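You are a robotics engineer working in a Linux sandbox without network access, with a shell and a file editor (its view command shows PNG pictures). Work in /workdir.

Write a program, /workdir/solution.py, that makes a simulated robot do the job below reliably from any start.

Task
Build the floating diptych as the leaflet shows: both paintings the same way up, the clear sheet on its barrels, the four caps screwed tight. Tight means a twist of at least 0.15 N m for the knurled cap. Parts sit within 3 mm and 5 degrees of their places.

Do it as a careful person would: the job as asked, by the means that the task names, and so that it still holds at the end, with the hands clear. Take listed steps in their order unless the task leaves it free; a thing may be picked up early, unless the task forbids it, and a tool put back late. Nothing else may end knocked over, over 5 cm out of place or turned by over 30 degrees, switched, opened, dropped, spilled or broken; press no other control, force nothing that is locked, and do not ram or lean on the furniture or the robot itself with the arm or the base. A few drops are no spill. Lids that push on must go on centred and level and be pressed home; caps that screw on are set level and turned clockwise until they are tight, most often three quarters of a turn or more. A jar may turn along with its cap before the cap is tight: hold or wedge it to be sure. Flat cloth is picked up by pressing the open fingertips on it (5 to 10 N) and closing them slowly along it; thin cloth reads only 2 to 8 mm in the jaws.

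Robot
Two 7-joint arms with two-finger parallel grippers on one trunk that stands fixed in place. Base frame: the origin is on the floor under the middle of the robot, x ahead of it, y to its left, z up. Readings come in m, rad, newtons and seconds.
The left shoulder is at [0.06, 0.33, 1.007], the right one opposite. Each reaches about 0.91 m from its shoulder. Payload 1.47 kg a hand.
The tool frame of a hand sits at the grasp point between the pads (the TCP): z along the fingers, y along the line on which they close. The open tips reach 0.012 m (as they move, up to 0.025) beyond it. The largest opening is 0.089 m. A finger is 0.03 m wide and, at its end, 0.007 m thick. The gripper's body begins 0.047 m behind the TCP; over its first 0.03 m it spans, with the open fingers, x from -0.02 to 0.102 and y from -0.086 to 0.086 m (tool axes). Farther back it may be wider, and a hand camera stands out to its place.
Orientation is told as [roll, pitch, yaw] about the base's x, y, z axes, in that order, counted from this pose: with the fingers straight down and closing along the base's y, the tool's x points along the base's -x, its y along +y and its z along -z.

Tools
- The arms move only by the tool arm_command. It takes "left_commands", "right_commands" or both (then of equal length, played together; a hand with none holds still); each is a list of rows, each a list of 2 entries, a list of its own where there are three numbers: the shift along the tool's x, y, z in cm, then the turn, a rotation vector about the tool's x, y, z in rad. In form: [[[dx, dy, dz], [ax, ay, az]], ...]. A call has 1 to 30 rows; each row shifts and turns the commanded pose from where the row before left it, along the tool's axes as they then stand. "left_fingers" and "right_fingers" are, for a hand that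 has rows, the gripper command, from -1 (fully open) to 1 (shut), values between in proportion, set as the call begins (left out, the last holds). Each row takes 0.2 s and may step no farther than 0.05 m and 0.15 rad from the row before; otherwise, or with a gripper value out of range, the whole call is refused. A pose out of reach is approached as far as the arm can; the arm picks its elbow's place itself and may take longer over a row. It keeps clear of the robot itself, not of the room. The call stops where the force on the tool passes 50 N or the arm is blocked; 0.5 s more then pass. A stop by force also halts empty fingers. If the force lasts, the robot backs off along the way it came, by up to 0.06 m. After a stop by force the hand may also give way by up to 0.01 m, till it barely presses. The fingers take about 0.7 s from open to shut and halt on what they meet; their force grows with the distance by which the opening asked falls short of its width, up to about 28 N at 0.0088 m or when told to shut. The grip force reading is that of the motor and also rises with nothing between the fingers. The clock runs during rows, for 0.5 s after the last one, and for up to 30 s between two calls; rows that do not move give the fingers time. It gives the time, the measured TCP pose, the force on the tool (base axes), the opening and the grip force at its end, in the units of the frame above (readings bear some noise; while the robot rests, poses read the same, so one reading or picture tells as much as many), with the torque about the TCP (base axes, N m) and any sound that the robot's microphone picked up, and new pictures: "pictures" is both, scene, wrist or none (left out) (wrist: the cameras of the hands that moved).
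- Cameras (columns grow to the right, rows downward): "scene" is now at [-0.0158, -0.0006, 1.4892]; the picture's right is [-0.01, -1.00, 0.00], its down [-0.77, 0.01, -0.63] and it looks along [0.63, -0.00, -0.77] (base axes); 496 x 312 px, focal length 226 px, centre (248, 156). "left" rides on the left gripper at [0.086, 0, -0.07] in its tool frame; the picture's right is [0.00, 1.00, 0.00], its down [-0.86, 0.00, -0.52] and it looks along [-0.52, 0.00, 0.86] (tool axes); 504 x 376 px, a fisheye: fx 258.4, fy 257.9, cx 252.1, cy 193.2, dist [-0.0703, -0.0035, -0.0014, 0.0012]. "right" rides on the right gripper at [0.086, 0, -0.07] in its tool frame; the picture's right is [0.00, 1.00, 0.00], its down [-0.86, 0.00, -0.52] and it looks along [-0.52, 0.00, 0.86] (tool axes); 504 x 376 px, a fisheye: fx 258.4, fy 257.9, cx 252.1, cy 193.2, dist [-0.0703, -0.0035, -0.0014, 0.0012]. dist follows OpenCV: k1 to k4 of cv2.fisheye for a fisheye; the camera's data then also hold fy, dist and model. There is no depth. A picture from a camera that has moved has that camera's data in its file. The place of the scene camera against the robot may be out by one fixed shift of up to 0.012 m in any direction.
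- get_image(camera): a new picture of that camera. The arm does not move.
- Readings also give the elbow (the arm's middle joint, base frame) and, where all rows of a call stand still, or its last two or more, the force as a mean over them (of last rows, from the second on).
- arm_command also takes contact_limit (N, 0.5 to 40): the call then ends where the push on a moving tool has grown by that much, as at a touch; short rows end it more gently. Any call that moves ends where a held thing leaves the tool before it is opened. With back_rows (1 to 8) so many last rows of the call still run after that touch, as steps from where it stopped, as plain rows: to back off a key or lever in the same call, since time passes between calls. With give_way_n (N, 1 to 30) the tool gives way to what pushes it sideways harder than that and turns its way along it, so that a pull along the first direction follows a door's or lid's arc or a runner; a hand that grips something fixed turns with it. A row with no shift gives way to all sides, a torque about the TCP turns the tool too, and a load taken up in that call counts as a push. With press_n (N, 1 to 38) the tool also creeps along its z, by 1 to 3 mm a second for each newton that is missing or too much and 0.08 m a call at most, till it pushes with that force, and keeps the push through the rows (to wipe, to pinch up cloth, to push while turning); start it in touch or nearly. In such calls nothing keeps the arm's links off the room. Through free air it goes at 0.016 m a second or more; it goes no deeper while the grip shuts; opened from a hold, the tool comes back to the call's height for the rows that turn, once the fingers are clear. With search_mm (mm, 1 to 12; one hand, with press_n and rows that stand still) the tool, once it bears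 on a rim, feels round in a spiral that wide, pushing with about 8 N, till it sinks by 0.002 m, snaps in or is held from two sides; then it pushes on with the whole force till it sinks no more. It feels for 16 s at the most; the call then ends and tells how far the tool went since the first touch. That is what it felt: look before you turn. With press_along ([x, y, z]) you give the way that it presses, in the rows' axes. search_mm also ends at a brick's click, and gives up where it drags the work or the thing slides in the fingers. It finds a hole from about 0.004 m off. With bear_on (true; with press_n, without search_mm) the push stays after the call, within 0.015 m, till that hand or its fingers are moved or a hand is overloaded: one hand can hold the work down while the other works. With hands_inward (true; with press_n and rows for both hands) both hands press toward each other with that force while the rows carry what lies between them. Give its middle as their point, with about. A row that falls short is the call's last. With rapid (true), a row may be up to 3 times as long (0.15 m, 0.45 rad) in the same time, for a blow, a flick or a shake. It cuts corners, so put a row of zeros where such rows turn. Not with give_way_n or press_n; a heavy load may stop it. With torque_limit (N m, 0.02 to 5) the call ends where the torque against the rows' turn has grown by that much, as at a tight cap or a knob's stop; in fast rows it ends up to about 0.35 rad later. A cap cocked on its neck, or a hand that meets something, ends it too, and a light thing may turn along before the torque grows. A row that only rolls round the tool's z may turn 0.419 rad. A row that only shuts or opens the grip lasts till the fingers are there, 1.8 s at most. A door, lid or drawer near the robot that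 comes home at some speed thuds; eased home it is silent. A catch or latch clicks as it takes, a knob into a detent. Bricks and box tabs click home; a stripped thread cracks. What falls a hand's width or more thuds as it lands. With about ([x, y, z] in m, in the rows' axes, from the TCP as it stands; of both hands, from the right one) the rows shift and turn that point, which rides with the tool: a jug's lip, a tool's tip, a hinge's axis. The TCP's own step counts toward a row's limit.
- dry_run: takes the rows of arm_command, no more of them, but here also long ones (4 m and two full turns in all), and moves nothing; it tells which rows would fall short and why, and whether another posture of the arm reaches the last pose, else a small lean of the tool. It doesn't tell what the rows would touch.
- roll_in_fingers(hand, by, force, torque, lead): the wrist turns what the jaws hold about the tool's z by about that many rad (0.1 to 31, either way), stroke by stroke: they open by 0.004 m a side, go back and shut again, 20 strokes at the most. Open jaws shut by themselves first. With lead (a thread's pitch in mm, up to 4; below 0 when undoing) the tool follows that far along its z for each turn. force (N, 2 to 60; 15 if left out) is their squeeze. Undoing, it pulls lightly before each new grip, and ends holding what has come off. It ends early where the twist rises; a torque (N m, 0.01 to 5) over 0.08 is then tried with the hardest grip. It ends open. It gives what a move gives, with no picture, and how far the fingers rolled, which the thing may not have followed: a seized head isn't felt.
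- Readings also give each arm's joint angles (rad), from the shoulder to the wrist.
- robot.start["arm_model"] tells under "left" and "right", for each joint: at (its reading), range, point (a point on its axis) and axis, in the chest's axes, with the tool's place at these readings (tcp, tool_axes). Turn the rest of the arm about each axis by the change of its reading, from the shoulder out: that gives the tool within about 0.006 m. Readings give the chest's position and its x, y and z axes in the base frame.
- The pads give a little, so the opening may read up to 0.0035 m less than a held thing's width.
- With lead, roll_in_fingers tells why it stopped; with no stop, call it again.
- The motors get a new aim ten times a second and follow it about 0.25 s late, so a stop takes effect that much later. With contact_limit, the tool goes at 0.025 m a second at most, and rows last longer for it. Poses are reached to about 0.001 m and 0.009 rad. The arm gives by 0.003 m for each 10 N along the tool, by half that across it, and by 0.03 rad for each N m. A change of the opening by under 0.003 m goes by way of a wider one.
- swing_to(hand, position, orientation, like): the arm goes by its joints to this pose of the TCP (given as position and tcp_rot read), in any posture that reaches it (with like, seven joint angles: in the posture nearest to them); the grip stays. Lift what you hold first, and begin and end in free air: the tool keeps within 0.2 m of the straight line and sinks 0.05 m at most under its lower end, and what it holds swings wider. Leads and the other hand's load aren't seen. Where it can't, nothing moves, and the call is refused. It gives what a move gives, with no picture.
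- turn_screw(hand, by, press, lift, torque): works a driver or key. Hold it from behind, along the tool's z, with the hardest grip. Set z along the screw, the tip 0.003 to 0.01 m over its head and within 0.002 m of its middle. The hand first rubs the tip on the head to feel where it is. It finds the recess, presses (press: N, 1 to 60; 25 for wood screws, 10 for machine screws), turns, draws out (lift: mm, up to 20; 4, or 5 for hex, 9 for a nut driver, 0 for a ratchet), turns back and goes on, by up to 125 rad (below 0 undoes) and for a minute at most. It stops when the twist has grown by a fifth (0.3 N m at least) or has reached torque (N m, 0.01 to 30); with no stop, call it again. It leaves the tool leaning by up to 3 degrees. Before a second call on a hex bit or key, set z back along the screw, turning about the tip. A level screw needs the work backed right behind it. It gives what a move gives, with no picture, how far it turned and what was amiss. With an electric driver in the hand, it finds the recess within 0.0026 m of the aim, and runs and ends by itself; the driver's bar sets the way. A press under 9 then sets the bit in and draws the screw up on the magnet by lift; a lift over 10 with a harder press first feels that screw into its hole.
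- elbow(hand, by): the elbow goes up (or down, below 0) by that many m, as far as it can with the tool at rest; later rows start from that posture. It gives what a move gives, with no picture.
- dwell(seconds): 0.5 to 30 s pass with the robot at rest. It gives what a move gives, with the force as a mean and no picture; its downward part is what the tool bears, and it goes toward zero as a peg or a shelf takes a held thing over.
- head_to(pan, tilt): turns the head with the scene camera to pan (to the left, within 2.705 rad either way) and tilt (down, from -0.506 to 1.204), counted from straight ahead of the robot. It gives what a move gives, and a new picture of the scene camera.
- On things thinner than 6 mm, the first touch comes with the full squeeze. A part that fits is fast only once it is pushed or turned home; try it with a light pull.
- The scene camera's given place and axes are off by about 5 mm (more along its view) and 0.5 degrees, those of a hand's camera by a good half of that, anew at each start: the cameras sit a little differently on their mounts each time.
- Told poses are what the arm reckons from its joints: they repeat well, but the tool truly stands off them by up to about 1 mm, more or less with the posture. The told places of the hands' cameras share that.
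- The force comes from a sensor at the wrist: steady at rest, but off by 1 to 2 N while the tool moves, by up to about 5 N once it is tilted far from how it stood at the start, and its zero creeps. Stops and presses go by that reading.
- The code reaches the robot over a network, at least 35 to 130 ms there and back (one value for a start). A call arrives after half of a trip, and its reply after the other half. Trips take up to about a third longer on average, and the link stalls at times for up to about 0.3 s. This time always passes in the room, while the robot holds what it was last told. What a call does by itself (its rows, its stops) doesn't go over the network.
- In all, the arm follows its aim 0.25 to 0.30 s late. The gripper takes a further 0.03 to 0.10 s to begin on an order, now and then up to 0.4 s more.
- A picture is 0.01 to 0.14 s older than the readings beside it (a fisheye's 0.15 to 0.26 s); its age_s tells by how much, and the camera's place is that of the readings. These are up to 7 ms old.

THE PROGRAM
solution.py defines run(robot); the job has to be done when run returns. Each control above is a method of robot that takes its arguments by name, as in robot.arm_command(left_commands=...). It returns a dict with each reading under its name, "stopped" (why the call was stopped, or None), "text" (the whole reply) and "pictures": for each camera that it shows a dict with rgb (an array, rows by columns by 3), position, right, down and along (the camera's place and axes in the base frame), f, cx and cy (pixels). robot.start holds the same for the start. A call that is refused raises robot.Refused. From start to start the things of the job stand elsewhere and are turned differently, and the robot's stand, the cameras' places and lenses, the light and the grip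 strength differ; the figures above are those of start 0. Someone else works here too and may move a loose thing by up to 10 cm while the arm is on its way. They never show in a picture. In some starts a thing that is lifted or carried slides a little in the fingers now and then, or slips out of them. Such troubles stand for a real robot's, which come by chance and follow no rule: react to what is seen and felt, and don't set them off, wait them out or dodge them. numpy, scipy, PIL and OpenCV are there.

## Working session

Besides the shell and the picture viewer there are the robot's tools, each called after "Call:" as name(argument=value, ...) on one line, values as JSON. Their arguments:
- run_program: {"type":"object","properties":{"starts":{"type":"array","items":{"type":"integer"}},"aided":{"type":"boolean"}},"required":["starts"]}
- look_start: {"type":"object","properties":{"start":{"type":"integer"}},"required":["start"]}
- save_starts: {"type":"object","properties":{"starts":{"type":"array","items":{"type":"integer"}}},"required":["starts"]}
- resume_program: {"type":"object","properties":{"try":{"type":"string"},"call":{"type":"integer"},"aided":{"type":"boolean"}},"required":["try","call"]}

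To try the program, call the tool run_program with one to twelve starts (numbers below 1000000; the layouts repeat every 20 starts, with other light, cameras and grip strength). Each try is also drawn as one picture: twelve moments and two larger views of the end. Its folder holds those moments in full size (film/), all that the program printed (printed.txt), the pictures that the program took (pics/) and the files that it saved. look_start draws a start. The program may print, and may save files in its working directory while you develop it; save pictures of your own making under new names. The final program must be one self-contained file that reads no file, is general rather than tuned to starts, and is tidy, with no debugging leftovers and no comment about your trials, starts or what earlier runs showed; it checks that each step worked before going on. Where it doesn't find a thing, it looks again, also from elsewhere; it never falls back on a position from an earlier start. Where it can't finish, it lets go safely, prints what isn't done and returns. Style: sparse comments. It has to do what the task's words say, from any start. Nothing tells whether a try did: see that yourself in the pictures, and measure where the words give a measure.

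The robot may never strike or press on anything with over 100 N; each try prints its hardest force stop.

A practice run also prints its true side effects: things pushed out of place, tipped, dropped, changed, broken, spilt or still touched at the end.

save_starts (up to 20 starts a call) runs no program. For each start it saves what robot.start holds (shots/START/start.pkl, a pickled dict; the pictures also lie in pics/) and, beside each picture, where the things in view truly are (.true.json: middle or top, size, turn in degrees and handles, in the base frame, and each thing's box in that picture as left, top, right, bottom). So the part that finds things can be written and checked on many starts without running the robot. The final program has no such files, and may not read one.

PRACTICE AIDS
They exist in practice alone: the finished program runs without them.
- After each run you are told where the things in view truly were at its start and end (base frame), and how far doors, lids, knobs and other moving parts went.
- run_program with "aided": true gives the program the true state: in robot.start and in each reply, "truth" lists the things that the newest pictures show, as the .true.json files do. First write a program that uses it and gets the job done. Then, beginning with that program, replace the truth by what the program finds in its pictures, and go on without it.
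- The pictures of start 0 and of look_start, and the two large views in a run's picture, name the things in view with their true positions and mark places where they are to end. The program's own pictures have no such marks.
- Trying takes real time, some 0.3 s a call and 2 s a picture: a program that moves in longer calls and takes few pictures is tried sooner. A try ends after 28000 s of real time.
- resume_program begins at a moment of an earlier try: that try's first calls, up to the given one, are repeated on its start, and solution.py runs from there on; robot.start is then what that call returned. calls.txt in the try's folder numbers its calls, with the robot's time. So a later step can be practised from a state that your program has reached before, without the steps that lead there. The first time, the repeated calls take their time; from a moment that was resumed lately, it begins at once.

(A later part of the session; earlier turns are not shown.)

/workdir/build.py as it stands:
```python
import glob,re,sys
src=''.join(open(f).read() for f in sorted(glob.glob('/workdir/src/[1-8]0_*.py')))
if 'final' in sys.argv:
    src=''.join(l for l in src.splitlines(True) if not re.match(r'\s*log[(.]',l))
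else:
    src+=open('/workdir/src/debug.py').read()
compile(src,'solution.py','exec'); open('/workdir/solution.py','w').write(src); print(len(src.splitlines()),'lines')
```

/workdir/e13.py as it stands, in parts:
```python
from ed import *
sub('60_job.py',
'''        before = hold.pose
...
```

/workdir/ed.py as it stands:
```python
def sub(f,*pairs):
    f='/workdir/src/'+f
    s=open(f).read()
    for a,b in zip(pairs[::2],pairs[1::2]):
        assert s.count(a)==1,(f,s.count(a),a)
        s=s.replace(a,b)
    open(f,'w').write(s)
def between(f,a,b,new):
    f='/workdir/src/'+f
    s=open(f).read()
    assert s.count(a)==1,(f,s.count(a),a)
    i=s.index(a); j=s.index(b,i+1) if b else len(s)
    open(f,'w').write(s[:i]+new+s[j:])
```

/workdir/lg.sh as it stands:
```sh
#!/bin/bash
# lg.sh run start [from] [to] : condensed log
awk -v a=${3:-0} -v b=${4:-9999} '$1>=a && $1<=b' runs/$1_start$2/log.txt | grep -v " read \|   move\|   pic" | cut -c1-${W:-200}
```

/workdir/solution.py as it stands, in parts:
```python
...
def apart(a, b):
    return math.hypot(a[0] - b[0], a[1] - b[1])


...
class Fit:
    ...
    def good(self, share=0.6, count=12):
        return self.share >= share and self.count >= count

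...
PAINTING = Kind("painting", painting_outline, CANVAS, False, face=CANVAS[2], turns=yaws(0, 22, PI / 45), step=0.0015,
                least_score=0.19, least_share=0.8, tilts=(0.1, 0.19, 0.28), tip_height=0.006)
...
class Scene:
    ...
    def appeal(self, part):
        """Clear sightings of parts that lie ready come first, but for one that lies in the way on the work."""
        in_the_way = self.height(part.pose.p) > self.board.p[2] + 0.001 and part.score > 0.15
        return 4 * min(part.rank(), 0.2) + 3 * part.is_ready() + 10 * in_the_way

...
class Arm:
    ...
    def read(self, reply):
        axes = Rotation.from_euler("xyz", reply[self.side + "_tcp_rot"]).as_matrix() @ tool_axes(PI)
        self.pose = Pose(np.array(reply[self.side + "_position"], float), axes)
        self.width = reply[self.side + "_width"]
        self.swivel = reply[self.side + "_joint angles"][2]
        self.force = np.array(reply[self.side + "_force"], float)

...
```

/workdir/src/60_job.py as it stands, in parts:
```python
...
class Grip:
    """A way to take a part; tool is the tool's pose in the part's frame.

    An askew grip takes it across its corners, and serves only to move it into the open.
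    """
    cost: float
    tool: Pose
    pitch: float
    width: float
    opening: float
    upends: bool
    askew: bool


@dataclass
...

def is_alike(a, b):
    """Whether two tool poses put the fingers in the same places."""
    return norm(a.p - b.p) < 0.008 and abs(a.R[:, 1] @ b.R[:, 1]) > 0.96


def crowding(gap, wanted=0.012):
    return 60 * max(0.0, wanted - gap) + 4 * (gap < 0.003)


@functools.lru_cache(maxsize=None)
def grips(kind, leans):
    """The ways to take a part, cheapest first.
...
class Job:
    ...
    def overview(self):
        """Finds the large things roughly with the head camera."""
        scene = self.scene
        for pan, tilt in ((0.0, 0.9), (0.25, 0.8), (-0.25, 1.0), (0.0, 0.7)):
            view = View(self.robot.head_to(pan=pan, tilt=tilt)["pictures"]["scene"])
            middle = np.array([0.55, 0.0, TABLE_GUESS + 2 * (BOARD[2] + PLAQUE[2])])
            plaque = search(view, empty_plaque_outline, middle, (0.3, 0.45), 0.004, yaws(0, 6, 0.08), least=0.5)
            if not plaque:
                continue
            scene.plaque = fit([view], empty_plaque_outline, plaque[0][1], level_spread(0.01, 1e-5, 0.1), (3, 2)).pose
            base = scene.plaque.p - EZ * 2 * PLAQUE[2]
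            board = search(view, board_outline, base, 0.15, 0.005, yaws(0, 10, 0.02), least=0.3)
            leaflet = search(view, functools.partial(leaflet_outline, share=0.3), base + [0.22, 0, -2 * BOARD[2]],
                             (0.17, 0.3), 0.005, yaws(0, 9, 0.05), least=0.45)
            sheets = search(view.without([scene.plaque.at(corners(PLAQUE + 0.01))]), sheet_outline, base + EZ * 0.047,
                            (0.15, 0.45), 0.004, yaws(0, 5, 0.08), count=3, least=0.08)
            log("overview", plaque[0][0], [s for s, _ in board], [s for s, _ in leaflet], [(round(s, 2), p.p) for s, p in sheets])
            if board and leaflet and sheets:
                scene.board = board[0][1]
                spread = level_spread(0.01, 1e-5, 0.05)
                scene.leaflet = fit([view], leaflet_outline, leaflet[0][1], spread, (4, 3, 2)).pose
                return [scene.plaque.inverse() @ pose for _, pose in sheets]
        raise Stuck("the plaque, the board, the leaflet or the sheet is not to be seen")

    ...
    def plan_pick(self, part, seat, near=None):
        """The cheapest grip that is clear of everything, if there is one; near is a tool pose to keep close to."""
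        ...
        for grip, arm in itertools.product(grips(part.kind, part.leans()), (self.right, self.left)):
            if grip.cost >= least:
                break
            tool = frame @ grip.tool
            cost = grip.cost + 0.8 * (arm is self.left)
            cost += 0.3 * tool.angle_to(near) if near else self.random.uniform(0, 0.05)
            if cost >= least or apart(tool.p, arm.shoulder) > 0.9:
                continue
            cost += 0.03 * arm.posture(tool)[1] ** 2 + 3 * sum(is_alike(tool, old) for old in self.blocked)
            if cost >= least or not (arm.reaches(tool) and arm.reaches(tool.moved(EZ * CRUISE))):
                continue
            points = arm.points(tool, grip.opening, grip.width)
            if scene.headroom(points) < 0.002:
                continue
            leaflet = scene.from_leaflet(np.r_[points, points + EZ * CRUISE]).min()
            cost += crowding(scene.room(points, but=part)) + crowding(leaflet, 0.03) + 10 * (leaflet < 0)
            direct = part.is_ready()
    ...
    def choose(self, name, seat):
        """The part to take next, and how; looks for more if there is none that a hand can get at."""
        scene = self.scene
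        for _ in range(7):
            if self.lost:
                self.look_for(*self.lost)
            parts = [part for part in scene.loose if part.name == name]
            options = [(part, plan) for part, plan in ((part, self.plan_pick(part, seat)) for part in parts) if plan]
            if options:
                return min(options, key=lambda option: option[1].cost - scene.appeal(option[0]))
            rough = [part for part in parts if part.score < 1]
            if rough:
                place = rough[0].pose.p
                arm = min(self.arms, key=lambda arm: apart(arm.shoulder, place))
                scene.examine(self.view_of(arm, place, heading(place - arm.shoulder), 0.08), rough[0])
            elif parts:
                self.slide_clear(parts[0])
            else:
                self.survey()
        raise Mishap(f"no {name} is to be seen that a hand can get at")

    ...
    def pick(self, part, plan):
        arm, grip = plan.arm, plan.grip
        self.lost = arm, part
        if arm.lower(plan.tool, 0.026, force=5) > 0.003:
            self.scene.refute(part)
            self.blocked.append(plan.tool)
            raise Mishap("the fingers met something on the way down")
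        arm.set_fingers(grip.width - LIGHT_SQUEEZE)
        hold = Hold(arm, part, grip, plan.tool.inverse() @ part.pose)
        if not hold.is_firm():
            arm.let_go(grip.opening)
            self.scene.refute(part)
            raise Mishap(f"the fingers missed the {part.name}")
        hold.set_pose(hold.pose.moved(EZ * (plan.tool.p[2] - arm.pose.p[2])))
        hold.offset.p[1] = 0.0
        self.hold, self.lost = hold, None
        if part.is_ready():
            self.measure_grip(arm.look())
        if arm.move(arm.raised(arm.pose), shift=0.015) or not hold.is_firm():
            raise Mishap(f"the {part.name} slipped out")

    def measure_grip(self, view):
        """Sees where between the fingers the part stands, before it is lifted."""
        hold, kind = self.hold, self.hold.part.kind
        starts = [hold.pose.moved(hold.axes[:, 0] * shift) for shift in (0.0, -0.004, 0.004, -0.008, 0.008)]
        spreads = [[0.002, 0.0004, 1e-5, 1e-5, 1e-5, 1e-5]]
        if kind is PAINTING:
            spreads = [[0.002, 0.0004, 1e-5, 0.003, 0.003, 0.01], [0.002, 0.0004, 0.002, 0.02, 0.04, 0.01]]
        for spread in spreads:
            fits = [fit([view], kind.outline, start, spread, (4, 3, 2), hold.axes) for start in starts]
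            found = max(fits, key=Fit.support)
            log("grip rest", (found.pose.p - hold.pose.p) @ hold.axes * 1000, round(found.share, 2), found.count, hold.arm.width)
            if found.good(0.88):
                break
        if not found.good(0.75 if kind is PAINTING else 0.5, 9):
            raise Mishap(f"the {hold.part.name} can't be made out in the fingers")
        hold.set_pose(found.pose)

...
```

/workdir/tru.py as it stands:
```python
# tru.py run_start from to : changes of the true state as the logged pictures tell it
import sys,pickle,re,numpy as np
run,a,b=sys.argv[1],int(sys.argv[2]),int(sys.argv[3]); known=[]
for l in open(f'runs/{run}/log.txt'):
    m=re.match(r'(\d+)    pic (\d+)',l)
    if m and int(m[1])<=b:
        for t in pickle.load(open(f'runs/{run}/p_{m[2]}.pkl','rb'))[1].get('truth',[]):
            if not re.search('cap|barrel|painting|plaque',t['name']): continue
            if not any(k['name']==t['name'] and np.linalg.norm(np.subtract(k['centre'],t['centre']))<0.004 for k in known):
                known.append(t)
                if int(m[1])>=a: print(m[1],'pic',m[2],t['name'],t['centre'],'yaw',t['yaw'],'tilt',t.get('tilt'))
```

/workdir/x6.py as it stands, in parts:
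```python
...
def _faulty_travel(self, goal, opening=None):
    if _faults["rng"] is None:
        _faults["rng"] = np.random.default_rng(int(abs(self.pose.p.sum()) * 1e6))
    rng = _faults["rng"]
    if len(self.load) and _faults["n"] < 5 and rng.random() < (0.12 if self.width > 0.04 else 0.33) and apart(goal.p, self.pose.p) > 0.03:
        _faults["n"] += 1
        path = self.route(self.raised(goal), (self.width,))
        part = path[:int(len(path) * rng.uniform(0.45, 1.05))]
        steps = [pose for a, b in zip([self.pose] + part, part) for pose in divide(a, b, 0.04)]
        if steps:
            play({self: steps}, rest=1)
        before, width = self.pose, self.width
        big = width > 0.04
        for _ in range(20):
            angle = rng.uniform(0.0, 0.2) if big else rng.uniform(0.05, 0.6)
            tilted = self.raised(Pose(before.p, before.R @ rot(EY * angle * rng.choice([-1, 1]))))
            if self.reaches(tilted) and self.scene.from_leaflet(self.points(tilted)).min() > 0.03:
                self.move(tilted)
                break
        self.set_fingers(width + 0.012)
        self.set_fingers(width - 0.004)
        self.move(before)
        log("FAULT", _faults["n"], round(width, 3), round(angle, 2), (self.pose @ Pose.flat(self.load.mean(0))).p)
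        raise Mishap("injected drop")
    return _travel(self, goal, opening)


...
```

```bash
cd /workdir && echo == 1067; W=260 ./lg.sh 025 1067 358 432; python tru.py 025_start1067 300 440; echo == 1071;  W=200 ./lg.sh 025 1071 289 345; python tru.py 025_start1071 285 350
```

```text
== 1067
359 plaque [-0.8723 0.7047 -0.0003] 0.005 1 112
359 stud [-0.2 -1.8 0.0] 1 24
362 stud tip 3.895
363 probe [0.0000 0.0000] [-0.7330 -0.2429 -0.2045]
366 plaque [-0.5540 0.2609 -0.0002] 0.0019 1 71
366 seated? cap [0.1 -1.5 -0.0] [0.0000 0.0000 0.0000] 0.88 35
368 plaque [-0.0317 -0.1998 -0.0004] 0.002 1 118
368 cap [-0.0030 -1.2751 -0.0000] 0.82 33
371 roll right [0.4937 0.0291 0.8222] 813.1 (fingers rolled: 14.992 strokes: 6)
372 roll right [0.4941 0.0281 0.8218] 858.5 (fingers rolled: 5.498 strokes: 6)
373 roll right [0.4940 0.0281 0.8218] 869.9 (fingers rolled: 0.017 strokes: 2 stopped: the twist at the wrist rose to the torque asked for)
374 roll right [0.4938 0.0284 0.8218] 882.9 (fingers rolled: 0.367 strokes: 2 stopped: the twist at the wrist rose to the torque asked for)
376 == screwing on cap 3
376 plan cap C [0.2239 -0.0596 0.7464] right 0.08 True lean/twist ([0.0006 0.1500 -0.0000] -0.9359) 0.042
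378 examine cap ((C 0.94 0 0.75 30) (C 0.65 0.45 0.5 20) (W 0.46 0 0.4 16) (W 0.37 0 0.33 13) (W 0.4 0 0.35 14) (W 0.68 0 0.62 25) (W 0.63 0 0.57 23) (W 0.45 0 0.42 17) (W 0.6 0 0.55 22) (W 0.57 0 0.55 22) (W 0.61 0 0.55 22) (W 0.66 0 0.6 24) (W 0.36 0 0.3 12)
378   is cap [0.2264 -0.0585 0.7464] 0.02 0
382 grip rest [1.0709 0.0909 -0.0001] 0.6 15 0.0252
385 plaque [2.2 -2.0 -0.0] 0.0021 1 131
385 stud [-0.4850 0.4848 0.0000] 0.96 23
388 stud tip 3.305
389 probe [0.0000 0.0000] [-0.7310 -0.4950 -0.6954]
392 plaque [0.0256 -0.1431 -0.0005] -0.0042 1 99
392 seated? cap [0.1594 0.1121 0.0000] [-0.0000 0.0000 0.0000] 0.97 39
394 plaque [-0.4139 0.4875 -0.0003] -0.0033 1 95
394 cap [0.0153 0.0268 -0.0001] 0.9 36
397 roll right [0.3752 0.2097 0.8237] 969.4 (fingers rolled: 14.992 strokes: 6)
398 roll right [0.3757 0.2094 0.8235] 1003 (fingers rolled: 3.91 strokes: 4 stopped: the twist at the wrist rose to the torque asked for)
399 roll right [0.3757 0.2095 0.8236] 1014 (fingers rolled: 0.017 strokes: 2 stopped: the twist at the wrist rose to the torque asked for)
401 == screwing on cap 4
405 examine cap ((W 0.35 0.1 0.35 14))
407 examine cap ()
409 examine cap ()
411 examine cap ()
413 examine cap ()
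415 examine cap ()
417 examine cap ()
417 MISHAP screwing on cap 4 no cap is to be seen that a hand can get at
417 == screwing on cap 4
428 survey ((cC [0.3145 -0.2373 0.7554] 0.13)) 1
428 plan cap C [0.3145 -0.2373 0.7554] right 0.01 True lean/twist ([0.0000 0.0000 -0.0000] 0.1714) 0.042
430 examine cap ((C 1 0 0.8 32) (W 0.45 0 0.4 16) (W 0.36 0 0.33 13) (W 0.36 0 0.33 13) (W 0.36 0 0.33 13) (W 0.38 0 0.33 13) (W 0.5 0 0.45 18) (W 0.67 0 0.62 25) (W 0.61 0 0.57 23) (W 0.6 0 0.6 24) (W 0.67 0 0.65 26) (W 0.61 0 0.57 23) (W 0.54 0 0.5 20) (W 0.
430   is cap [0.3167 -0.2398 0.7554] -0.01 0
300 pic 69 spacer barrel [0.375, 0.03, 0.778] yaw -135.0 tilt 180
334 pic 78 knurled cap [0.495, 0.21, 0.862] yaw -49.0 tilt 0
341 pic 79 knurled cap [0.495, 0.21, 0.803] yaw -51.0 tilt 0
359 pic 83 knurled cap [0.495, 0.031, 0.861] yaw 2.0 tilt 0
366 pic 84 knurled cap [0.494, 0.029, 0.803] yaw 2.0 tilt 0
385 pic 88 knurled cap [0.375, 0.212, 0.861] yaw -21.0 tilt 0
392 pic 89 knurled cap [0.376, 0.209, 0.803] yaw -19.0 tilt 0
437 pic 105 knurled cap [0.376, 0.03, 0.861] yaw 139.0 tilt 1
== 1071
289 FAULT 1 0.025 0.34 [0.5574 -0.0111 0.8258]
289 MISHAP screwing on cap 4 injected drop
291 == screwing on cap 4
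293 plaque [-0.6592 0.5392 -0.0002] -0.0075 1 94
295 plaque [0.3848 0.0105 -0.0004] -0.0112 1 79
298 plaque [-0.3450 0.0495 -0.0000] -0.0106 1 88
298 plan cap C [0.5440 -0.0156 0.7553] right 0.06 True lean/twist ([0.0000 0.0000 -0.0000] 1.004) 0.042
301 examine cap ((C 0.8 0 0.6 24) (W 0.53 0 0.53 21) (W 0.06 0 0 0) (W 0.64 0 0.6 24) (W 0.06 0 0 0) (W 0.62 0 0.57 23) (W 0.08 0 0.03 1) (W 0.45 0 0.4 16) (W 0.13 0 0.07 3) (W 0.38 0 0.33 13) (W 0.36
301   is cap [0.5443 -0.0155 0.7553] 0 0
305 grip rest [0.3585 0.1025 0.0000] 0.46 11 0.0253
305 MISHAP screwing on cap 4 the cap can't be made out in the fingers
305 aside cap [0.6143 -0.0542 0.7553] False 0.54 ([-0.0000 -0.0000 0.0000] 4.441e-16)
310 FAULT 2 0.025 0.32 [0.5887 -0.0399 0.8260]
313 == screwing on cap 4
315 plaque [-0.5262 0.3142 -0.0002] -0.0078 1 92
315 plan cap C [0.5779 -0.0512 0.7553] right 0 True lean/twist ([-0.0000 -0.0000 0.0000] -0.228) 0.042
317 examine cap ((C 0.94 0 0.75 30) (W 0.36 0 0.33 13) (W 0.44 0 0.4 16) (W 0.43 0 0.38 15) (W 0.4 0 0.35 14) (W 0.43 0 0.4 16) (W 0.59 0 0.57 23) (W 0.61 0 0.6 24) (W 0.61 0 0.62 25) (W 0.59 0 0.57 2
317   is cap [0.5779 -0.0512 0.7553] -0.01 0
321 grip rest [-0.3730 0.0565 0.0001] 0.96 23 0.0253
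327 FAULT 3 0.025 0.17 [0.5648 -0.0304 0.8264]
327 MISHAP screwing on cap 4 injected drop
329 == screwing on cap 4
331 plaque [0.5271 0.2055 -0.0003] -0.0077 1 96
331 plan cap C [0.5688 -0.0271 0.7553] right 0.05 True lean/twist ([-0.0000 -0.0000 0.0000] 1.032) 0.042
333 examine cap ((C 0.9 0 0.7 28) (W 0.67 0 0.65 26) (W 0.67 0 0.65 26) (W 0.56 0 0.53 21) (W 0.48 0 0.42 17) (W 0.46 0 0.4 16) (W 0.3 0 0.25 10) (W 0.34 0 0.3 12) (W 0.38 0 0.35 14) (W 0.4 0 0.35 14)
333   is cap [0.5688 -0.0273 0.7553] 0 0
337 grip rest [0.2269 0.1189 -0.0000] 0.46 11 0.0253
337 MISHAP screwing on cap 4 the cap can't be made out in the fingers
337 aside cap [0.6143 -0.0542 0.7553] False 0.54 ([-0.0000 0.0000 0.0000] 0)
342 == screwing on cap 4
342 plan cap C [0.6148 -0.0543 0.7553] right 0.02 True lean/twist ([0.0000 -0.0000 0.0000] -0.2647) 0.042
344 examine cap ((C 0.94 0 0.75 30) (W 0.36 0 0.33 13) (W 0.29 0 0.25 10) (W 0.42 0 0.38 15) (W 0.38 0 0.33 13) (W 0.45 0 0.4 16) (W 0.59 0 0.57 23) (W 0.58 0 0.57 23) (W 0.64 0 0.65 26) (W 0.59 0 0.5
344   is cap [0.6142 -0.0547 0.7553] 0.01 0
293 pic 71 knurled cap [0.545, -0.016, 0.756] yaw -147.0 tilt 0
315 pic 76 knurled cap [0.579, -0.051, 0.756] yaw 163.0 tilt 0
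331 pic 79 knurled cap [0.569, -0.028, 0.756] yaw 179.0 tilt 0
344 pic 82 knurled cap [0.615, -0.054, 0.756] yaw 116.0 tilt 0
```

```bash
cd /workdir && echo == 1075; W=170 ./lg.sh 025 1075 141 168; python tru.py 025_start1075 135 170;  W=170 ./lg.sh 025 1075 279 335; python tru.py 025_start1075 275 340; echo == 1068;  W=150 ./lg.sh 025 1068 336 410 | grep -v probe; python tru.py 025_start1068 318 410
```

```text
== 1075
141 FAULT 1 0.019 0.2 [0.4611 0.0188 0.8289]
141 MISHAP setting barrel 4 injected drop
143 == setting barrel 4
146 plaque [-0.2816 0.3189 0.0007] -0.0021 0.99 112
146 plan barrel L [0.4689 -0.0091 0.7581] right 0.51 False lean/twist ([0.1483 0.0224 -0.0000] -2.007) 0.036
149 examine barrel ((L 0.91 0 0.88 30) (L 0.88 0 0.85 29) (L 0.53 0 0.47 16) (L 0.41 0 0.36 10) (L 0.31 0 0.25 7) (L 0.34 0 0.29 8) (L 0.58 0 0.54 15) (L 0.23 0 0.18 5) (
149   is barrel [0.4700 -0.0110 0.7581] -1.4 0
153 aside barrel [0.5256 -0.0554 0.7614] True 0.59 ([1.0156 0.6393 -0.0000] 2.026)
158 plan barrel B [0.5258 -0.0556 0.7596] right 0.02 True lean/twist ([0.0000 -0.0000 0.0000] 0.5484) 0.036
162 examine barrel ((B 1.04 0 1 40) (L 0.3 0 0.25 7) (L 0.27 0 0.21 6) (L 0.52 0 0.46 13) (L 0.41 0 0.36 10) (L 0.31 0 0.25 7) (L 0.38 0 0.32 9) (L 0.34 0 0.29 8) (L 0.42
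162   is barrel [0.5265 -0.0576 0.7596] 0 0
166 grip rest [-0.5915 0.6301 -0.0001] 1 29 0.0188
167 MISHAP setting barrel 4 the barrel slipped out
146 pic 39 spacer barrel [0.469, -0.01, 0.758] yaw -169.0 tilt 90
162 pic 41 spacer barrel [0.526, -0.057, 0.76] yaw -40.0 tilt 0
279 FAULT 3 0.025 0.08 [0.4978 0.0313 0.8614]
279 MISHAP screwing on cap 2 injected drop
281 == screwing on cap 2
283 plaque [-2.1 1.0 -0.0] -0.0001 0.96 118
285 plaque [0.1411 0.3802 -0.0003] -0.0018 0.95 94
287 plaque [-0.7717 0.1407 0.0001] -0.0003 1 102
287 plan cap C [0.4990 0.0250 0.7996] right 0.32 True lean/twist ([0.1298 0.0752 -0.0000] 1.481) 0.042
289 examine cap ((C 0.36 0 0.15 6) (C 0.8 0 0.6 24) (W 0.34 0 0.3 12) (W 0.47 0 0.42 17) (W 0.21 0 0.15 6) (W 0.83 0 0.78 31) (W 0.21 0 0.15 6) (W 0.83 0 0.78 31) (W 0.23
289   is cap [0.5028 0.0215 0.8016] -0.02 0.33
289 plan cap T [0.5028 0.0215 0.8016] right 0.28 False lean/twist ([0.0000 -0.0000 0.0000] 1.514) 0.042
291 examine cap ((C 0.4 0 0.2 8) (C 0.67 0 0.47 19) (W 0.18 0 0.12 5) (W 0.42 0 0.38 15) (W 0.26 0 0.23 9) (W 0.62 0 0.6 24) (W 0.18 0 0.12 5) (W 0.54 0 0.55 22) (W 0.23 
291   is cap [0.5026 0.0224 0.8031] 0.01 0.37
294 aside cap [0.4356 -0.0553 0.7596] False 0.53 ([0.0000 -0.0000 0.0000] 0)
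299 plan cap C [0.5587 -0.3163 0.7556] right 0.01 True lean/twist ([0.0000 -0.0000 0.0000] -0.2955) 0.042
301 examine cap ((C 0.82 0 0.62 25) (C 0.85 0.57 0.7 28) (W 0.31 0 0.25 10) (W 0.46 0 0.42 17) (W 0.56 0 0.53 21) (W 0.58 0 0.55 22) (W 0.56 0 0.55 22) (W 0.67 0 0.68 27)
301   is cap [0.5541 -0.3139 0.7509] 0 0.57
301 plan cap C [0.5541 -0.3139 0.7509] right 0.86 False lean/twist ([0.1499 0.0061 -0.0000] -1.488) 0.042
303 examine cap ((C 1.01 0 0.8 32) (W 0.49 0 0.45 18) (W 0.48 0 0.47 19) (W 0.49 0 0.47 19) (W 0.44 0 0.42 17) (W 0.36 0 0.33 13) (W 0.3 0 0.25 10) (W 0.3 0 0.25 10) (W 0
303   is cap [0.5589 -0.3157 0.7556] 0 0
307 grip rest [0.7289 0.2284 0.0003] 0.96 23 0.0253
308 MISHAP screwing on cap 2 the cap slipped out
310 == screwing on cap 2
312 plaque [0.3328 0.5186 0.0000] 0.0025 0.63 32
312 plan cap C [0.2801 -0.3024 0.7556] right 0.01 True lean/twist ([-0.0000 0.0000 0.0000] 0.4091) 0.042
314 examine cap ((C 0.89 0 0.7 28) (W 0.41 0 0.35 14) (W 0.39 0 0.35 14) (W 0.34 0 0.3 12) (W 0.36 0 0.33 13) (W 0.45 0 0.4 16) (W 0.5 0 0.45 18) (W 0.61 0 0.57 23) (W 0.
314   is cap [0.2802 -0.3031 0.7556] 0 0
318 grip rest [0.2290 0.2398 0.0000] 0.92 22 0.0253
320 MISHAP screwing on cap 2 stopped in row 8 (right hand): the held thing left the tool; the commanded pose is now the measured one
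322 == screwing on cap 2
324 plaque [0.8408 0.8685 0.0000] 0.0056 1 29
324 plan cap C [0.3021 -0.2694 0.7556] right 0.03 True lean/twist ([-0.0000 0.0000 0.0000] 0.2766) 0.042
326 examine cap ((C 0.84 0 0.65 26) (W 0.43 0 0.38 15) (W 0.34 0 0.3 12) (W 0.36 0 0.33 13) (W 0.36 0 0.33 13) (W 0.43 0 0.38 15) (W 0.64 0 0.6 24) (W 0.64 0 0.6 24) (W 0
326   is cap [0.3024 -0.2693 0.7556] 0.01 0
330 grip rest [0.5304 0.3271 -0.0000] 0.96 23 0.0253
333 plaque [0.0549 -0.9292 -0.0003] -0.0013 1 122
333 stud [0.4766 -0.2174 0.0000] 0.92 22
283 pic 67 knurled cap [0.502, 0.022, 0.804] yaw 147.0 tilt 22
301 pic 72 knurled cap [0.438, -0.054, 0.756] yaw 54.0 tilt 0
324 pic 78 knurled cap [0.302, -0.269, 0.756] yaw -10.0 tilt 0
333 pic 81 knurled cap [0.496, 0.034, 0.862] yaw 5.0 tilt 1
== 1068
336 FAULT 4 0.025 0.46 [0.4931 0.1544 0.8264]
336 MISHAP screwing on cap 1 injected drop
338 == screwing on cap 1
340 plaque [0.0741 0.3038 -0.0001] -0.0031 1 112
340 plan cap C [0.5033 0.1597 0.7999] right 0.32 True lean/twist ([-0.0000 -0.0000 0.0000] -0.8202) 0.042
342 examine cap ((C 1 0 0.8 32) (W 0.35 0 0.33 13) (W 0.39 0 0.35 14) (W 0.45 0 0.42 17) (W 0.47 0 0.42 17) (W 0.5 0 0.45 18) (W 0.67 0 0.62 25) (W 0.
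342   is cap [0.5005 0.1629 0.7999] 0.01 0
345 grip rest [1.0312 -0.4881 0.0000] 0.83 20 0.0248
348 plaque [-0.0101 -0.3381 -0.0002] -0.001 1 98
348 stud [1.4 -0.3 -0.0] 1 24
351 stud tip -1.502
382 MISHAP screwing on cap 1 the cap won't go in
382 aside cap [0.4352 -0.1046 0.7559] False 0.53 ([0.0000 0.0000 -0.0000] 0.001113)
387 == screwing on cap 1
389 plaque [-0.0254 0.0486 -0.0001] -0.0032 1 89
391 plaque [0.2266 -0.4502 -0.0002] -0.0039 1 130
393 plaque [-0.6597 0.2573 0.0003] -0.0014 1 132
393 plan cap C [0.4351 -0.1042 0.7559] right 0.01 True lean/twist ([0.0000 -0.0000 0.0000] -0.261) 0.042
395 examine cap ((C 0.96 0 0.78 31) (W 0.4 0 0.35 14) (W 0.34 0 0.3 12) (W 0.35 0 0.3 12) (W 0.39 0 0.35 14) (W 0.44 0 0.4 16) (W 0.64 0 0.6 24) (W 0.
395   is cap [0.4378 -0.1025 0.7559] -0 0
399 grip rest [0.5577 -0.5478 0.0001] 0.88 21 0.0252
402 plaque [0.5696 0.3581 -0.0002] -0.0007 1 96
402 stud [1.4 -0.3 -0.0] 1 24
405 stud tip 4.012
409 plaque [-0.4824 -0.4121 0.0000] -0.0032 0.99 67
409 seated? cap [0.9932 0.2094 -0.0000] [0.0000 0.0000 -0.0000] 0.85 34
325 pic 84 knurled cap [0.491, 0.131, 0.8] yaw -166.0 tilt 0
340 pic 87 knurled cap [0.505, 0.162, 0.804] yaw 174.0 tilt 24
348 pic 90 knurled cap [0.499, 0.165, 0.865] yaw -142.0 tilt 22
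389 pic 91 knurled cap [0.437, -0.103, 0.756] yaw -154.0 tilt 0
402 pic 96 knurled cap [0.495, 0.159, 0.862] yaw -124.0 tilt 1
409 pic 97 knurled cap [0.496, 0.16, 0.803] yaw -125.0 tilt 0
```

```bash
cd /workdir && cat > e14.py <<'EOF'
from ed import *
between('60_job.py','def is_alike(a, b):','@functools.lru_cache(maxsize=None)\ndef grips','''def crowding(gap, wanted=0.012):
    return 60 * max(0.0, wanted - gap) + (4 - 300 * gap) * (gap < 0.003)


''')
sub('60_job.py',
'''    tool: Pose
    direct: bool
''',
'''    tool: Pose
    direct: bool

    def bars(self, tool, grip):
        """Whether another grip would meet what the fingers met on this one."""
        alike = apart(tool.p, self.tool.p) < 0.02 and abs(tool.R[:, 1] @ self.tool.R[:, 1]) > 0.96
        return alike and grip.opening > self.grip.opening - 0.004
''',
"3 * sum(is_alike(tool, old) for old in self.blocked)", "6 * sum(old.bars(tool, grip) for old in self.blocked)",
"self.blocked.append(plan.tool)", "self.blocked.append(plan)",
'''        scene = self.scene
        for _ in range(7):
            if self.lost:''',
'''        scene, surveys = self.scene, self.surveys
        for _ in range(8):
            if self.lost:''',
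'''            parts = [part for part in scene.loose if part.name == name]
            options = [(part, plan) for part, plan in ((part, self.plan_pick(part, seat)) for part in parts) if plan]
            if options:
                return min(options, key=lambda option: option[1].cost - scene.appeal(option[0]))
''',
'''            parts = [part for part in scene.loose if part.name == name]
            options = [(part, plan) for part, plan in ((part, self.plan_pick(part, seat)) for part in parts) if plan]
            if options:
                return min(options, key=lambda option: option[1].cost - scene.appeal(option[0]))
            parts = [part for part in parts if part.score > 0.1 or self.surveys > surveys]
''',
"found.good(0.75 if kind is PAINTING else 0.5, 9)", "found.good(0.75 if kind is PAINTING else 0.42, 9)")
EOF
python e14.py; python build.py final && python chk.py | grep -v "unused local"; awk 'length>120' solution.py; cp -r src src_v9; python build.py; cat x6.py >> solution.py; sed -i 's/zzzz/zzzz/' solution.py
```

```text
1920 lines
unused globals ['run']
long lines 0
2029 lines
```

```bash
cd /workdir && sed -e 's/(0.12 if self.width > 0.04 else 0.33)/(0.45 if self.width > 0.04 else 0.2)/' -e 's/rng.uniform(0.45, 1.05)/rng.uniform(0.3, 1.05)/' x6.py > x7.py && python build.py && cat x7.py >> solution.py && python -c "import ast;ast.parse(open('solution.py').read())"
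```

```text
2029 lines
```

Call:
run_program(starts=[1080,1082,1083,1085,1086,1088,1089,1093], aided=true)

```text
start 1080: the program ran to its end; ended at 1018 s after 369 calls; force stops 0; side effects: none; picture: runs/026_start1080/film.png
truly, at the start (base frame, m): summer painting middle [0.487, 0.153, 0.756], turned -51.0 degrees; evening painting middle [0.675, -0.17, 0.756], turned -90.0 degrees; clear cover sheet middle [0.625, 0.32, 0.796], turned -90.0 degrees; spacer barrel middle [0.713, -0.491, 0.751], turned 164.0 degrees; spacer barrel middle [0.463, -0.055, 0.76], turned 145.0 degrees; spacer barrel middle [0.794, -0.33, 0.749], turned 93.0 degrees; spacer barrel middle [0.696, -0.325, 0.76], turned -179.0 degrees; knurled cap middle [0.497, -0.113, 0.756], turned -62.0 degrees; knurled cap middle [0.433, -0.22, 0.753], turned -61.0 degrees; knurled cap middle [0.497, -0.464, 0.747], turned 152.0 degrees; knurled cap middle [0.777, -0.256, 0.753], turned -141.0 degrees; blue work board middle [0.605, 0.02, 0.767], turned -90.0 degrees; walnut plaque middle [0.635, 0.02, 0.774], turned -90.0 degrees
truly, at the end (base frame, m): summer painting middle [0.633, 0.058, 0.77], turned -90.0 degrees; evening painting middle [0.633, -0.016, 0.77], turned -90.0 degrees; clear cover sheet middle [0.633, 0.021, 0.791], turned -90.0 degrees; spacer barrel middle [0.573, 0.111, 0.778], turned -151.0 degrees; spacer barrel middle [0.693, -0.069, 0.778], turned 116.0 degrees; spacer barrel middle [0.573, -0.07, 0.778], turned -76.0 degrees; spacer barrel middle [0.693, 0.111, 0.778], turned -150.0 degrees; knurled cap middle [0.693, 0.111, 0.8], turned -61.0 degrees; knurled cap middle [0.573, 0.11, 0.8], turned 2.0 degrees; knurled cap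 middle [0.573, -0.07, 0.8], turned -90.0 degrees
Trouble with screwing on cap 1: injected drop.
Trouble with screwing on cap 2: injected drop.
Trouble with screwing on cap 4: injected drop.
The diptych is built.

start 1082: the program ran to its end; ended at 951 s after 354 calls; force stops 0; side effects: none; picture: runs/026_start1082/film.png
truly, at the start (base frame, m): summer painting middle [0.474, -0.213, 0.756], turned -5.0 degrees; evening painting middle [0.751, -0.274, 0.753], turned -151.0 degrees; clear cover sheet middle [0.575, 0.32, 0.796], turned -90.0 degrees; spacer barrel middle [0.396, -0.326, 0.76], turned 96.0 degrees; spacer barrel middle [0.416, 0.001, 0.76], turned -155.0 degrees; spacer barrel middle [0.473, -0.046, 0.76], turned 137.0 degrees; spacer barrel middle [0.504, -0.358, 0.76], turned 64.0 degrees; knurled cap middle [0.665, -0.178, 0.756], turned -40.0 degrees; knurled cap middle [0.665, -0.416, 0.756], turned 62.0 degrees; knurled cap middle [0.672, -0.284, 0.756], turned 84.0 degrees; knurled cap middle [0.541, -0.401, 0.756], turned 145.0 degrees; blue work board middle [0.555, 0.02, 0.767], turned -90.0 degrees; walnut plaque middle [0.585, 0.02, 0.774], turned -90.0 degrees
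truly, at the end (base frame, m): summer painting middle [0.585, 0.055, 0.77], turned -90.0 degrees; evening painting middle [0.585, -0.019, 0.77], turned -90.0 degrees; clear cover sheet middle [0.585, 0.018, 0.791], turned -89.0 degrees; spacer barrel middle [0.644, 0.108, 0.778], turned 137.0 degrees; spacer barrel middle [0.645, -0.072, 0.778], turned -151.0 degrees; spacer barrel middle [0.525, -0.073, 0.778], turned 171.0 degrees; spacer barrel middle [0.524, 0.108, 0.778], turned 111.0 degrees; knurled cap middle [0.525, -0.073, 0.8], turned -90.0 degrees; knurled cap middle [0.644, 0.108, 0.8], turned -177.0 degrees; knurled cap middle [0.645, -0.072, 0.8], turned 79.0 degrees; knurled cap middle [0.524, 0.107, 0.8], turned -173.0 degrees
Trouble with setting the summer painting: injected drop.
Trouble with screwing on cap 1: injected drop.
Trouble with screwing on cap 4: stopped in row 3 (right hand): the held thing left the tool; the commanded pose is now the measured one.
The diptych is built.

start 1083: the program ran to its end; ended at 1376 s after 562 calls; force stops 0; side effects: none; picture: runs/026_start1083/film.png
truly, at the start (base frame, m): summer painting middle [0.406, -0.201, 0.756], turned 139.0 degrees; evening painting middle [0.334, -0.008, 0.756], turned -131.0 degrees; clear cover sheet middle [0.475, 0.32, 0.796], turned -90.0 degrees; spacer barrel middle [0.439, -0.437, 0.749], turned -170.0 degrees; spacer barrel middle [0.295, -0.331, 0.76], turned -171.0 degrees; spacer barrel middle [0.301, -0.133, 0.76], turned -118.0 degrees; spacer barrel middle [0.526, -0.286, 0.76], turned 137.0 degrees; knurled cap middle [0.557, -0.226, 0.756], turned -15.0 degrees; knurled cap middle [0.282, -0.175, 0.752], turned -165.0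 degrees; knurled cap middle [0.338, -0.427, 0.753], turned -76.0 degrees; knurled cap middle [0.309, -0.282, 0.756], turned 46.0 degrees; walnut plaque middle [0.485, 0.02, 0.774], turned -90.0 degrees; blue work board middle [0.455, 0.02, 0.767], turned -90.0 degrees; diptych leaflet middle [0.74, 0.144, 0.873], turned -93.0 degrees
truly, at the end (base frame, m): summer painting middle [0.486, 0.054, 0.77], turned -90.0 degrees; evening painting middle [0.485, -0.02, 0.77], turned -90.0 degrees; clear cover sheet middle [0.486, 0.018, 0.791], turned -90.0 degrees; spacer barrel middle [0.426, 0.107, 0.778], turned 30.0 degrees; spacer barrel middle [0.545, -0.073, 0.778], turned 162.0 degrees; spacer barrel middle [0.547, 0.107, 0.778], turned -133.0 degrees; spacer barrel middle [0.425, -0.072, 0.778], turned -55.0 degrees; knurled cap middle [0.545, -0.073, 0.8], turned -31.0 degrees; knurled cap middle [0.426, 0.108, 0.8], turned -137.0 degrees; knurled cap middle [0.425, -0.072, 0.8], turned -59.0 degrees; knurled cap middle [0.546, 0.107, 0.8], turned 73.0 degrees
Trouble with setting the summer painting: the summer slipped out.
Trouble with setting the summer painting: injected drop.
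Trouble with setting the summer painting: the summer slipped out.
Trouble with setting the summer painting: the fingers met something on the way down.
Trouble with setting the summer painting: the fingers met something on the way down.
Trouble with setting the summer painting: the fingers met something on the way down.
Trouble with setting the summer painting: the summer slipped out.
Trouble with setting the evening painting: injected drop.
Trouble with setting barrel 2: injected drop.
Trouble with setting barrel 3: stopped in row 26 (right hand): the held thing left the tool; the commanded pose is now the measured one.
Trouble with setting barrel 3: injected drop.
Trouble with setting barrel 4: injected drop.
Trouble with screwing on cap 4: stopped in row 8 (right hand): the held thing left the tool; the commanded pose is now the measured one.
Trouble with screwing on cap 4: stopped in row 15 (right hand): the held thing left the tool; the commanded pose is now the measured one.
Trouble with screwing on cap 4: the fingers missed the cap.
The diptych is built.

start 1085: the program ran to its end; ended at 1245 s after 420 calls; force stops 0; side effects: none; picture: runs/026_start1085/film.png
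truly, at the start (base frame, m): summer painting middle [0.242, -0.101, 0.756], turned -12.0 degrees; evening painting middle [0.395, -0.072, 0.756], turned 123.0 degrees; clear cover sheet middle [0.425, 0.42, 0.796], turned -90.0 degrees; spacer barrel middle [0.556, -0.207, 0.76], turned -95.0 degrees; spacer barrel middle [0.319, 0.139, 0.76], turned -91.0 degrees; spacer barrel middle [0.355, -0.364, 0.751], turned -95.0 degrees; spacer barrel middle [0.346, -0.213, 0.76], turned -66.0 degrees; knurled cap middle [0.44, -0.15, 0.756], turned -71.0 degrees; knurled cap middle [0.488, -0.297, 0.756], turned 86.0 degrees; knurled cap middle [0.233, -0.314, 0.753], turned -153.0 degrees; knurled cap middle [0.305, -0.115, 0.756], turned -168.0 degrees; walnut plaque middle [0.435, 0.12, 0.774], turned -90.0 degrees; blue work board middle [0.405, 0.12, 0.767], turned -90.0 degrees; diptych leaflet middle [0.687, 0.079, 0.873], turned -91.0 degrees
truly, at the end (base frame, m): summer painting middle [0.436, 0.158, 0.77], turned -90.0 degrees; evening painting middle [0.435, 0.085, 0.77], turned -90.0 degrees; clear cover sheet middle [0.435, 0.121, 0.791], turned -90.0 degrees; spacer barrel middle [0.377, 0.212, 0.778], turned 22.0 degrees; spacer barrel middle [0.374, 0.032, 0.778], turned 6.0 degrees; spacer barrel middle [0.495, 0.032, 0.778], turned -50.0 degrees; spacer barrel middle [0.496, 0.212, 0.778], turned -35.0 degrees; knurled cap middle [0.376, 0.212, 0.8], turned -73.0 degrees; knurled cap middle [0.495, 0.031, 0.8], turned 97.0 degrees; knurled cap middle [0.375, 0.032, 0.8], turned -155.0 degrees; knurled cap middle [0.496, 0.211, 0.8], turned 161.0 degrees
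Trouble with setting the summer painting: injected drop.
Trouble with setting the summer painting: injected drop.
Trouble with setting barrel 3: injected drop.
Trouble with setting barrel 3: injected drop.
Trouble with setting barrel 3: injected drop.
The diptych is built.

start 1086: the program ran to its end; ended at 886 s after 315 calls; force stops 0; side effects: none; picture: runs/026_start1086/film.png
truly, at the start (base frame, m): summer painting middle [0.536, -0.207, 0.756], turned 83.0 degrees; evening painting middle [0.309, 0.095, 0.756], turned 86.0 degrees; clear cover sheet middle [0.475, 0.42, 0.796], turned -90.0 degrees; spacer barrel middle [0.591, -0.051, 0.76], turned -117.0 degrees; spacer barrel middle [0.613, -0.212, 0.76], turned -163.0 degrees; spacer barrel middle [0.292, -0.194, 0.76], turned -94.0 degrees; spacer barrel middle [0.701, -0.126, 0.751], turned 179.0 degrees; knurled cap middle [0.377, 0.023, 0.756], turned 96.0 degrees; knurled cap middle [0.385, -0.378, 0.747], turned 178.0 degrees; knurled cap middle [0.329, -0.156, 0.756], turned -179.0 degrees; knurled cap middle [0.323, -0.273, 0.756], turned -91.0 degrees; walnut plaque middle [0.485, 0.12, 0.774], turned -90.0 degrees; blue work board middle [0.455, 0.12, 0.767], turned -90.0 degrees; diptych leaflet middle [0.769, 0.128, 0.873], turned -86.0 degrees
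truly, at the end (base frame, m): summer painting middle [0.485, 0.156, 0.77], turned -91.0 degrees; evening painting middle [0.485, 0.082, 0.77], turned -91.0 degrees; clear cover sheet middle [0.484, 0.118, 0.791], turned -91.0 degrees; spacer barrel middle [0.426, 0.211, 0.778], turned -103.0 degrees; spacer barrel middle [0.545, 0.208, 0.778], turned -134.0 degrees; spacer barrel middle [0.544, 0.029, 0.778], turned -111.0 degrees; spacer barrel middle [0.424, 0.03, 0.778], turned -46.0 degrees; knurled cap middle [0.423, 0.03, 0.8], turned 127.0 degrees; knurled cap middle [0.546, 0.209, 0.8], turned -175.0 degrees; knurled cap middle [0.543, 0.029, 0.8], turned 160.0 degrees; knurled cap middle [0.426, 0.21, 0.8], turned -112.0 degrees
Trouble with setting the summer painting: injected drop.
Trouble with screwing on cap 1: injected drop.
The diptych is built.

start 1088: the program ran to its end; ended at 1210 s after 307 calls; force stops 0; side effects: none; picture: runs/026_start1088/film.png
truly, at the start (base frame, m): summer painting middle [0.353, -0.147, 0.756], turned 47.0 degrees; evening painting middle [0.593, -0.332, 0.754], turned 56.0 degrees; clear cover sheet middle [0.425, 0.37, 0.796], turned -90.0 degrees; spacer barrel middle [0.444, -0.091, 0.76], turned 142.0 degrees; spacer barrel middle [0.716, -0.157, 0.751], turned -72.0 degrees; spacer barrel middle [0.55, -0.126, 0.76], turned 128.0 degrees; spacer barrel middle [0.548, -0.252, 0.76], turned 142.0 degrees; knurled cap middle [0.473, -0.259, 0.756], turned 170.0 degrees; knurled cap middle [0.365, -0.356, 0.756], turned 66.0 degrees; knurled cap middle [0.247, -0.285, 0.756], turned 64.0 degrees; knurled cap middle [0.436, -0.402, 0.747], turned -18.0 degrees; diptych leaflet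 middle [0.676, 0.125, 0.873], turned -90.0 degrees; walnut plaque middle [0.435, 0.07, 0.774], turned -90.0 degrees; blue work board middle [0.405, 0.07, 0.767], turned -90.0 degrees
truly, at the end (base frame, m): summer painting middle [0.434, 0.103, 0.77], turned -91.0 degrees; evening painting middle [0.434, 0.029, 0.77], turned -90.0 degrees; clear cover sheet middle [0.434, 0.067, 0.791], turned -90.0 degrees; spacer barrel middle [0.495, 0.156, 0.778], turned 172.0 degrees; spacer barrel middle [0.375, 0.157, 0.778], turned 61.0 degrees; spacer barrel middle [0.373, -0.024, 0.778], turned -64.0 degrees; spacer barrel middle [0.494, -0.024, 0.778], turned 158.0 degrees; knurled cap middle [0.494, 0.156, 0.8], turned -173.0 degrees; knurled cap middle [0.373, -0.024, 0.8], turned 64.0 degrees; knurled cap middle [0.493, -0.024, 0.8], turned 48.0 degrees; knurled cap middle [0.374, 0.156, 0.8], turned 26.0 degrees
Trouble with screwing on cap 1: injected drop.
The diptych is built.

start 1089: the program ran to its end; ended at 1068 s after 422 calls; force stops 0; side effects: none; picture: runs/026_start1089/film.png
truly, at the start (base frame, m): summer painting middle [0.375, -0.054, 0.756], turned -83.0 degrees; evening painting middle [0.46, -0.404, 0.756], turned 146.0 degrees; clear cover sheet middle [0.525, 0.27, 0.796], turned -90.0 degrees; spacer barrel middle [0.382, -0.119, 0.76], turned -71.0 degrees; spacer barrel middle [0.357, -0.364, 0.76], turned -7.0 degrees; spacer barrel middle [0.353, -0.451, 0.76], turned 89.0 degrees; spacer barrel middle [0.624, -0.264, 0.76], turned -158.0 degrees; knurled cap middle [0.677, -0.348, 0.753], turned -109.0 degrees; knurled cap middle [0.631, -0.479, 0.752], turned -19.0 degrees; knurled cap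 middle [0.36, -0.402, 0.756], turned -81.0 degrees; knurled cap middle [0.548, -0.361, 0.756], turned 28.0 degrees; walnut plaque middle [0.535, -0.03, 0.774], turned -90.0 degrees; blue work board middle [0.505, -0.03, 0.767], turned -90.0 degrees; diptych leaflet middle [0.786, -0.056, 0.873], turned -90.0 degrees
truly, at the end (base frame, m): summer painting middle [0.536, 0.007, 0.77], turned -90.0 degrees; evening painting middle [0.535, -0.067, 0.77], turned -91.0 degrees; clear cover sheet middle [0.536, -0.031, 0.791], turned -90.0 degrees; spacer barrel middle [0.475, -0.119, 0.778], turned 64.0 degrees; spacer barrel middle [0.477, 0.061, 0.778], turned 127.0 degrees; spacer barrel middle [0.596, 0.06, 0.778], turned 135.0 degrees; spacer barrel middle [0.594, -0.12, 0.778], turned -95.0 degrees; knurled cap middle [0.475, -0.12, 0.8], turned -147.0 degrees; knurled cap middle [0.595, -0.121, 0.8], turned 76.0 degrees; knurled cap middle [0.596, 0.059, 0.8], turned -62.0 degrees; knurled cap middle [0.476, 0.06, 0.8], turned 49.0 degrees
Trouble with setting the summer painting: injected drop.
Trouble with setting the evening painting: injected drop.
Trouble with setting barrel 2: stopped in row 10 (right hand): the held thing left the tool; the commanded pose is now the measured one.
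Trouble with setting barrel 4: the barrel slipped out.
Trouble with setting barrel 4: injected drop.
Trouble with setting barrel 4: injected drop.
Trouble with screwing on cap 2: stopped in row 9 (right hand): the held thing left the tool; the commanded pose is now the measured one.
Trouble with screwing on cap 2: the fingers missed the cap.
Trouble with screwing on cap 3: injected drop.
The diptych is built.

start 1093: the program ran to its end; ended at 827 s after 290 calls; force stops 0; side effects: none; picture: runs/026_start1093/film.png
truly, at the start (base frame, m): summer painting middle [0.696, -0.257, 0.753], turned -99.0 degrees; evening painting middle [0.411, -0.445, 0.752], turned 91.0 degrees; clear cover sheet middle [0.525, 0.32, 0.796], turned -90.0 degrees; spacer barrel middle [0.643, -0.346, 0.76], turned 58.0 degrees; spacer barrel middle [0.418, 0.026, 0.76], turned 17.0 degrees; spacer barrel middle [0.63, -0.463, 0.751], turned 134.0 degrees; spacer barrel middle [0.464, -0.256, 0.76], turned -66.0 degrees; knurled cap middle [0.759, -0.335, 0.747], turned -169.0 degrees; knurled cap middle [0.37, -0.122, 0.756], turned 33.0 degrees; knurled cap middle [0.345, -0.34, 0.756], turned -60.0 degrees; knurled cap middle [0.81, -0.369, 0.747], turned -47.0 degrees; blue work board middle [0.505, 0.02, 0.767], turned -90.0 degrees; walnut plaque middle [0.535, 0.02, 0.774], turned -90.0 degrees; diptych leaflet middle [0.786, 0.077, 0.873], turned -89.0 degrees
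truly, at the end (base frame, m): summer painting middle [0.535, 0.057, 0.77], turned -90.0 degrees; evening painting middle [0.535, -0.016, 0.77], turned -90.0 degrees; clear cover sheet middle [0.534, 0.022, 0.791], turned -90.0 degrees; spacer barrel middle [0.595, 0.112, 0.778], turned 117.0 degrees; spacer barrel middle [0.474, -0.069, 0.778], turned 62.0 degrees; spacer barrel middle [0.595, -0.069, 0.778], turned 178.0 degrees; spacer barrel middle [0.475, 0.112, 0.778], turned -22.0 degrees; knurled cap middle [0.475, 0.111, 0.8], turned -145.0 degrees; knurled cap middle [0.595, -0.069, 0.8], turned 13.0 degrees; knurled cap middle [0.475, -0.069, 0.8], turned -20.0 degrees
Trouble with screwing on cap 4: injected drop.
The diptych is built.
```

```bash
cd /workdir; W=150 ./lg.sh 026 1083 55 135 | grep -v "plaque\|examine"; python tru.py 026_start1083 50 135
```

```text
56 tumbled [0.4056 -0.2004 0.7558] 0.01 1 102
56 plan summer P [0.4056 -0.2004 0.7558] right 0.31 True lean/twist ([0.0016 -0.0077 0.0000] -2.641) 0.073
58   is painting [0.4046 -0.2013 0.7564] -2.28 0
62 grip rest [0.2178 0.3926 -0.0016] 0.94 80 0.0561
68 FAULT 1 0.056 0.14 [0.4586 -0.0329 0.8263]
68 MISHAP setting the summer painting injected drop
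70 == setting the summer painting
72 tumbled [0.4613 -0.0362 0.7737] 0.01 1 115
72 plan summer P [0.4613 -0.0362 0.7737] right 1.57 True lean/twist ([0.0055 -0.0013 0.0000] -1.436) 0.064
74   is painting [0.4613 -0.0368 0.7744] -0.81 0
78 grip rest [-0.3176 0.3121 -0.0017] 1 84 0.0561
79 MISHAP setting the summer painting the summer slipped out
81 == setting the summer painting
83 tumbled [0.4601 -0.0389 0.7738] 0.01 1 115
83 plan summer P [0.4601 -0.0389 0.7738] right 4.69 True lean/twist ([0.1099 0.1076 -0.0000] -1.325) 0.073
85   is painting [0.4601 -0.0399 0.7744] -0.77 0
87 MISHAP setting the summer painting the fingers met something on the way down
88 == setting the summer painting
90 tumbled [0.4596 -0.0391 0.7735] 0.01 1 115
90 plan summer P [0.4596 -0.0391 0.7735] right 5.59 True lean/twist ([0.0060 0.0026 -0.0000] -1.382) 0.064
92   is painting [0.4598 -0.0400 0.7744] -0.77 0
94 MISHAP setting the summer painting the fingers met something on the way down
95 == setting the summer painting
97 tumbled [0.4598 -0.0391 0.7735] 0.01 1 115
97 plan summer P [0.4598 -0.0391 0.7735] right 11.58 True lean/twist ([0.0061 0.0017 -0.0000] -1.382) 0.064
99   is painting [0.4597 -0.0397 0.7744] -0.77 0
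101 MISHAP setting the summer painting the fingers met something on the way down
102 == setting the summer painting
104 tumbled [0.4597 -0.0392 0.7733] 0.01 1 115
106 slide summer [0.4597 -0.0392 0.7808] [-0.0153 -0.0370 0.0000] 0.009107
111 tumbled [0.4548 -0.0571 0.7736] 0.01 0.99 114
111 plan summer P [0.4548 -0.0571 0.7736] right 5.23 True lean/twist ([0.0076 -0.0016 0.0000] -1.43) 0.073
113   is painting [0.4546 -0.0580 0.7744] -0.85 0
117 grip rest [0.7418 0.4637 -0.0004] 0.96 79 0.0561
118 MISHAP setting the summer painting the summer slipped out
120 == setting the summer painting
122 tumbled [0.4564 -0.0575 0.7737] 0.01 0.99 114
122 plan summer P [0.4564 -0.0575 0.7737] right 1.85 True lean/twist ([0.0095 0.0021 -0.0000] -1.435) 0.073
124   is painting [0.4566 -0.0587 0.7744] -0.86 0
128 grip rest [0.5146 0.4076 0.0003] 1 82 0.0561
131 grip air [0.0665 -0.0273 0.0479] 0.99 81 | [0.2163 -0.0375 -0.0850] [0.0011 -0.0030 -0.0007] 0.99 82
134 probe [0.0000 0.0000] [0.1 0.8 2.5]
135 probe [0.0000 -0.5000] [0.3972 -0.0542 -0.2209]
72 pic 22 summer painting [0.461, -0.036, 0.774] yaw -136.0 tilt 0
90 pic 27 summer painting [0.459, -0.04, 0.774] yaw -134.0 tilt 0
111 pic 32 summer painting [0.454, -0.058, 0.774] yaw -138.0 tilt 0
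131 pic 38 summer painting [0.485, 0.057, 0.829] yaw -90.0 tilt 0
```

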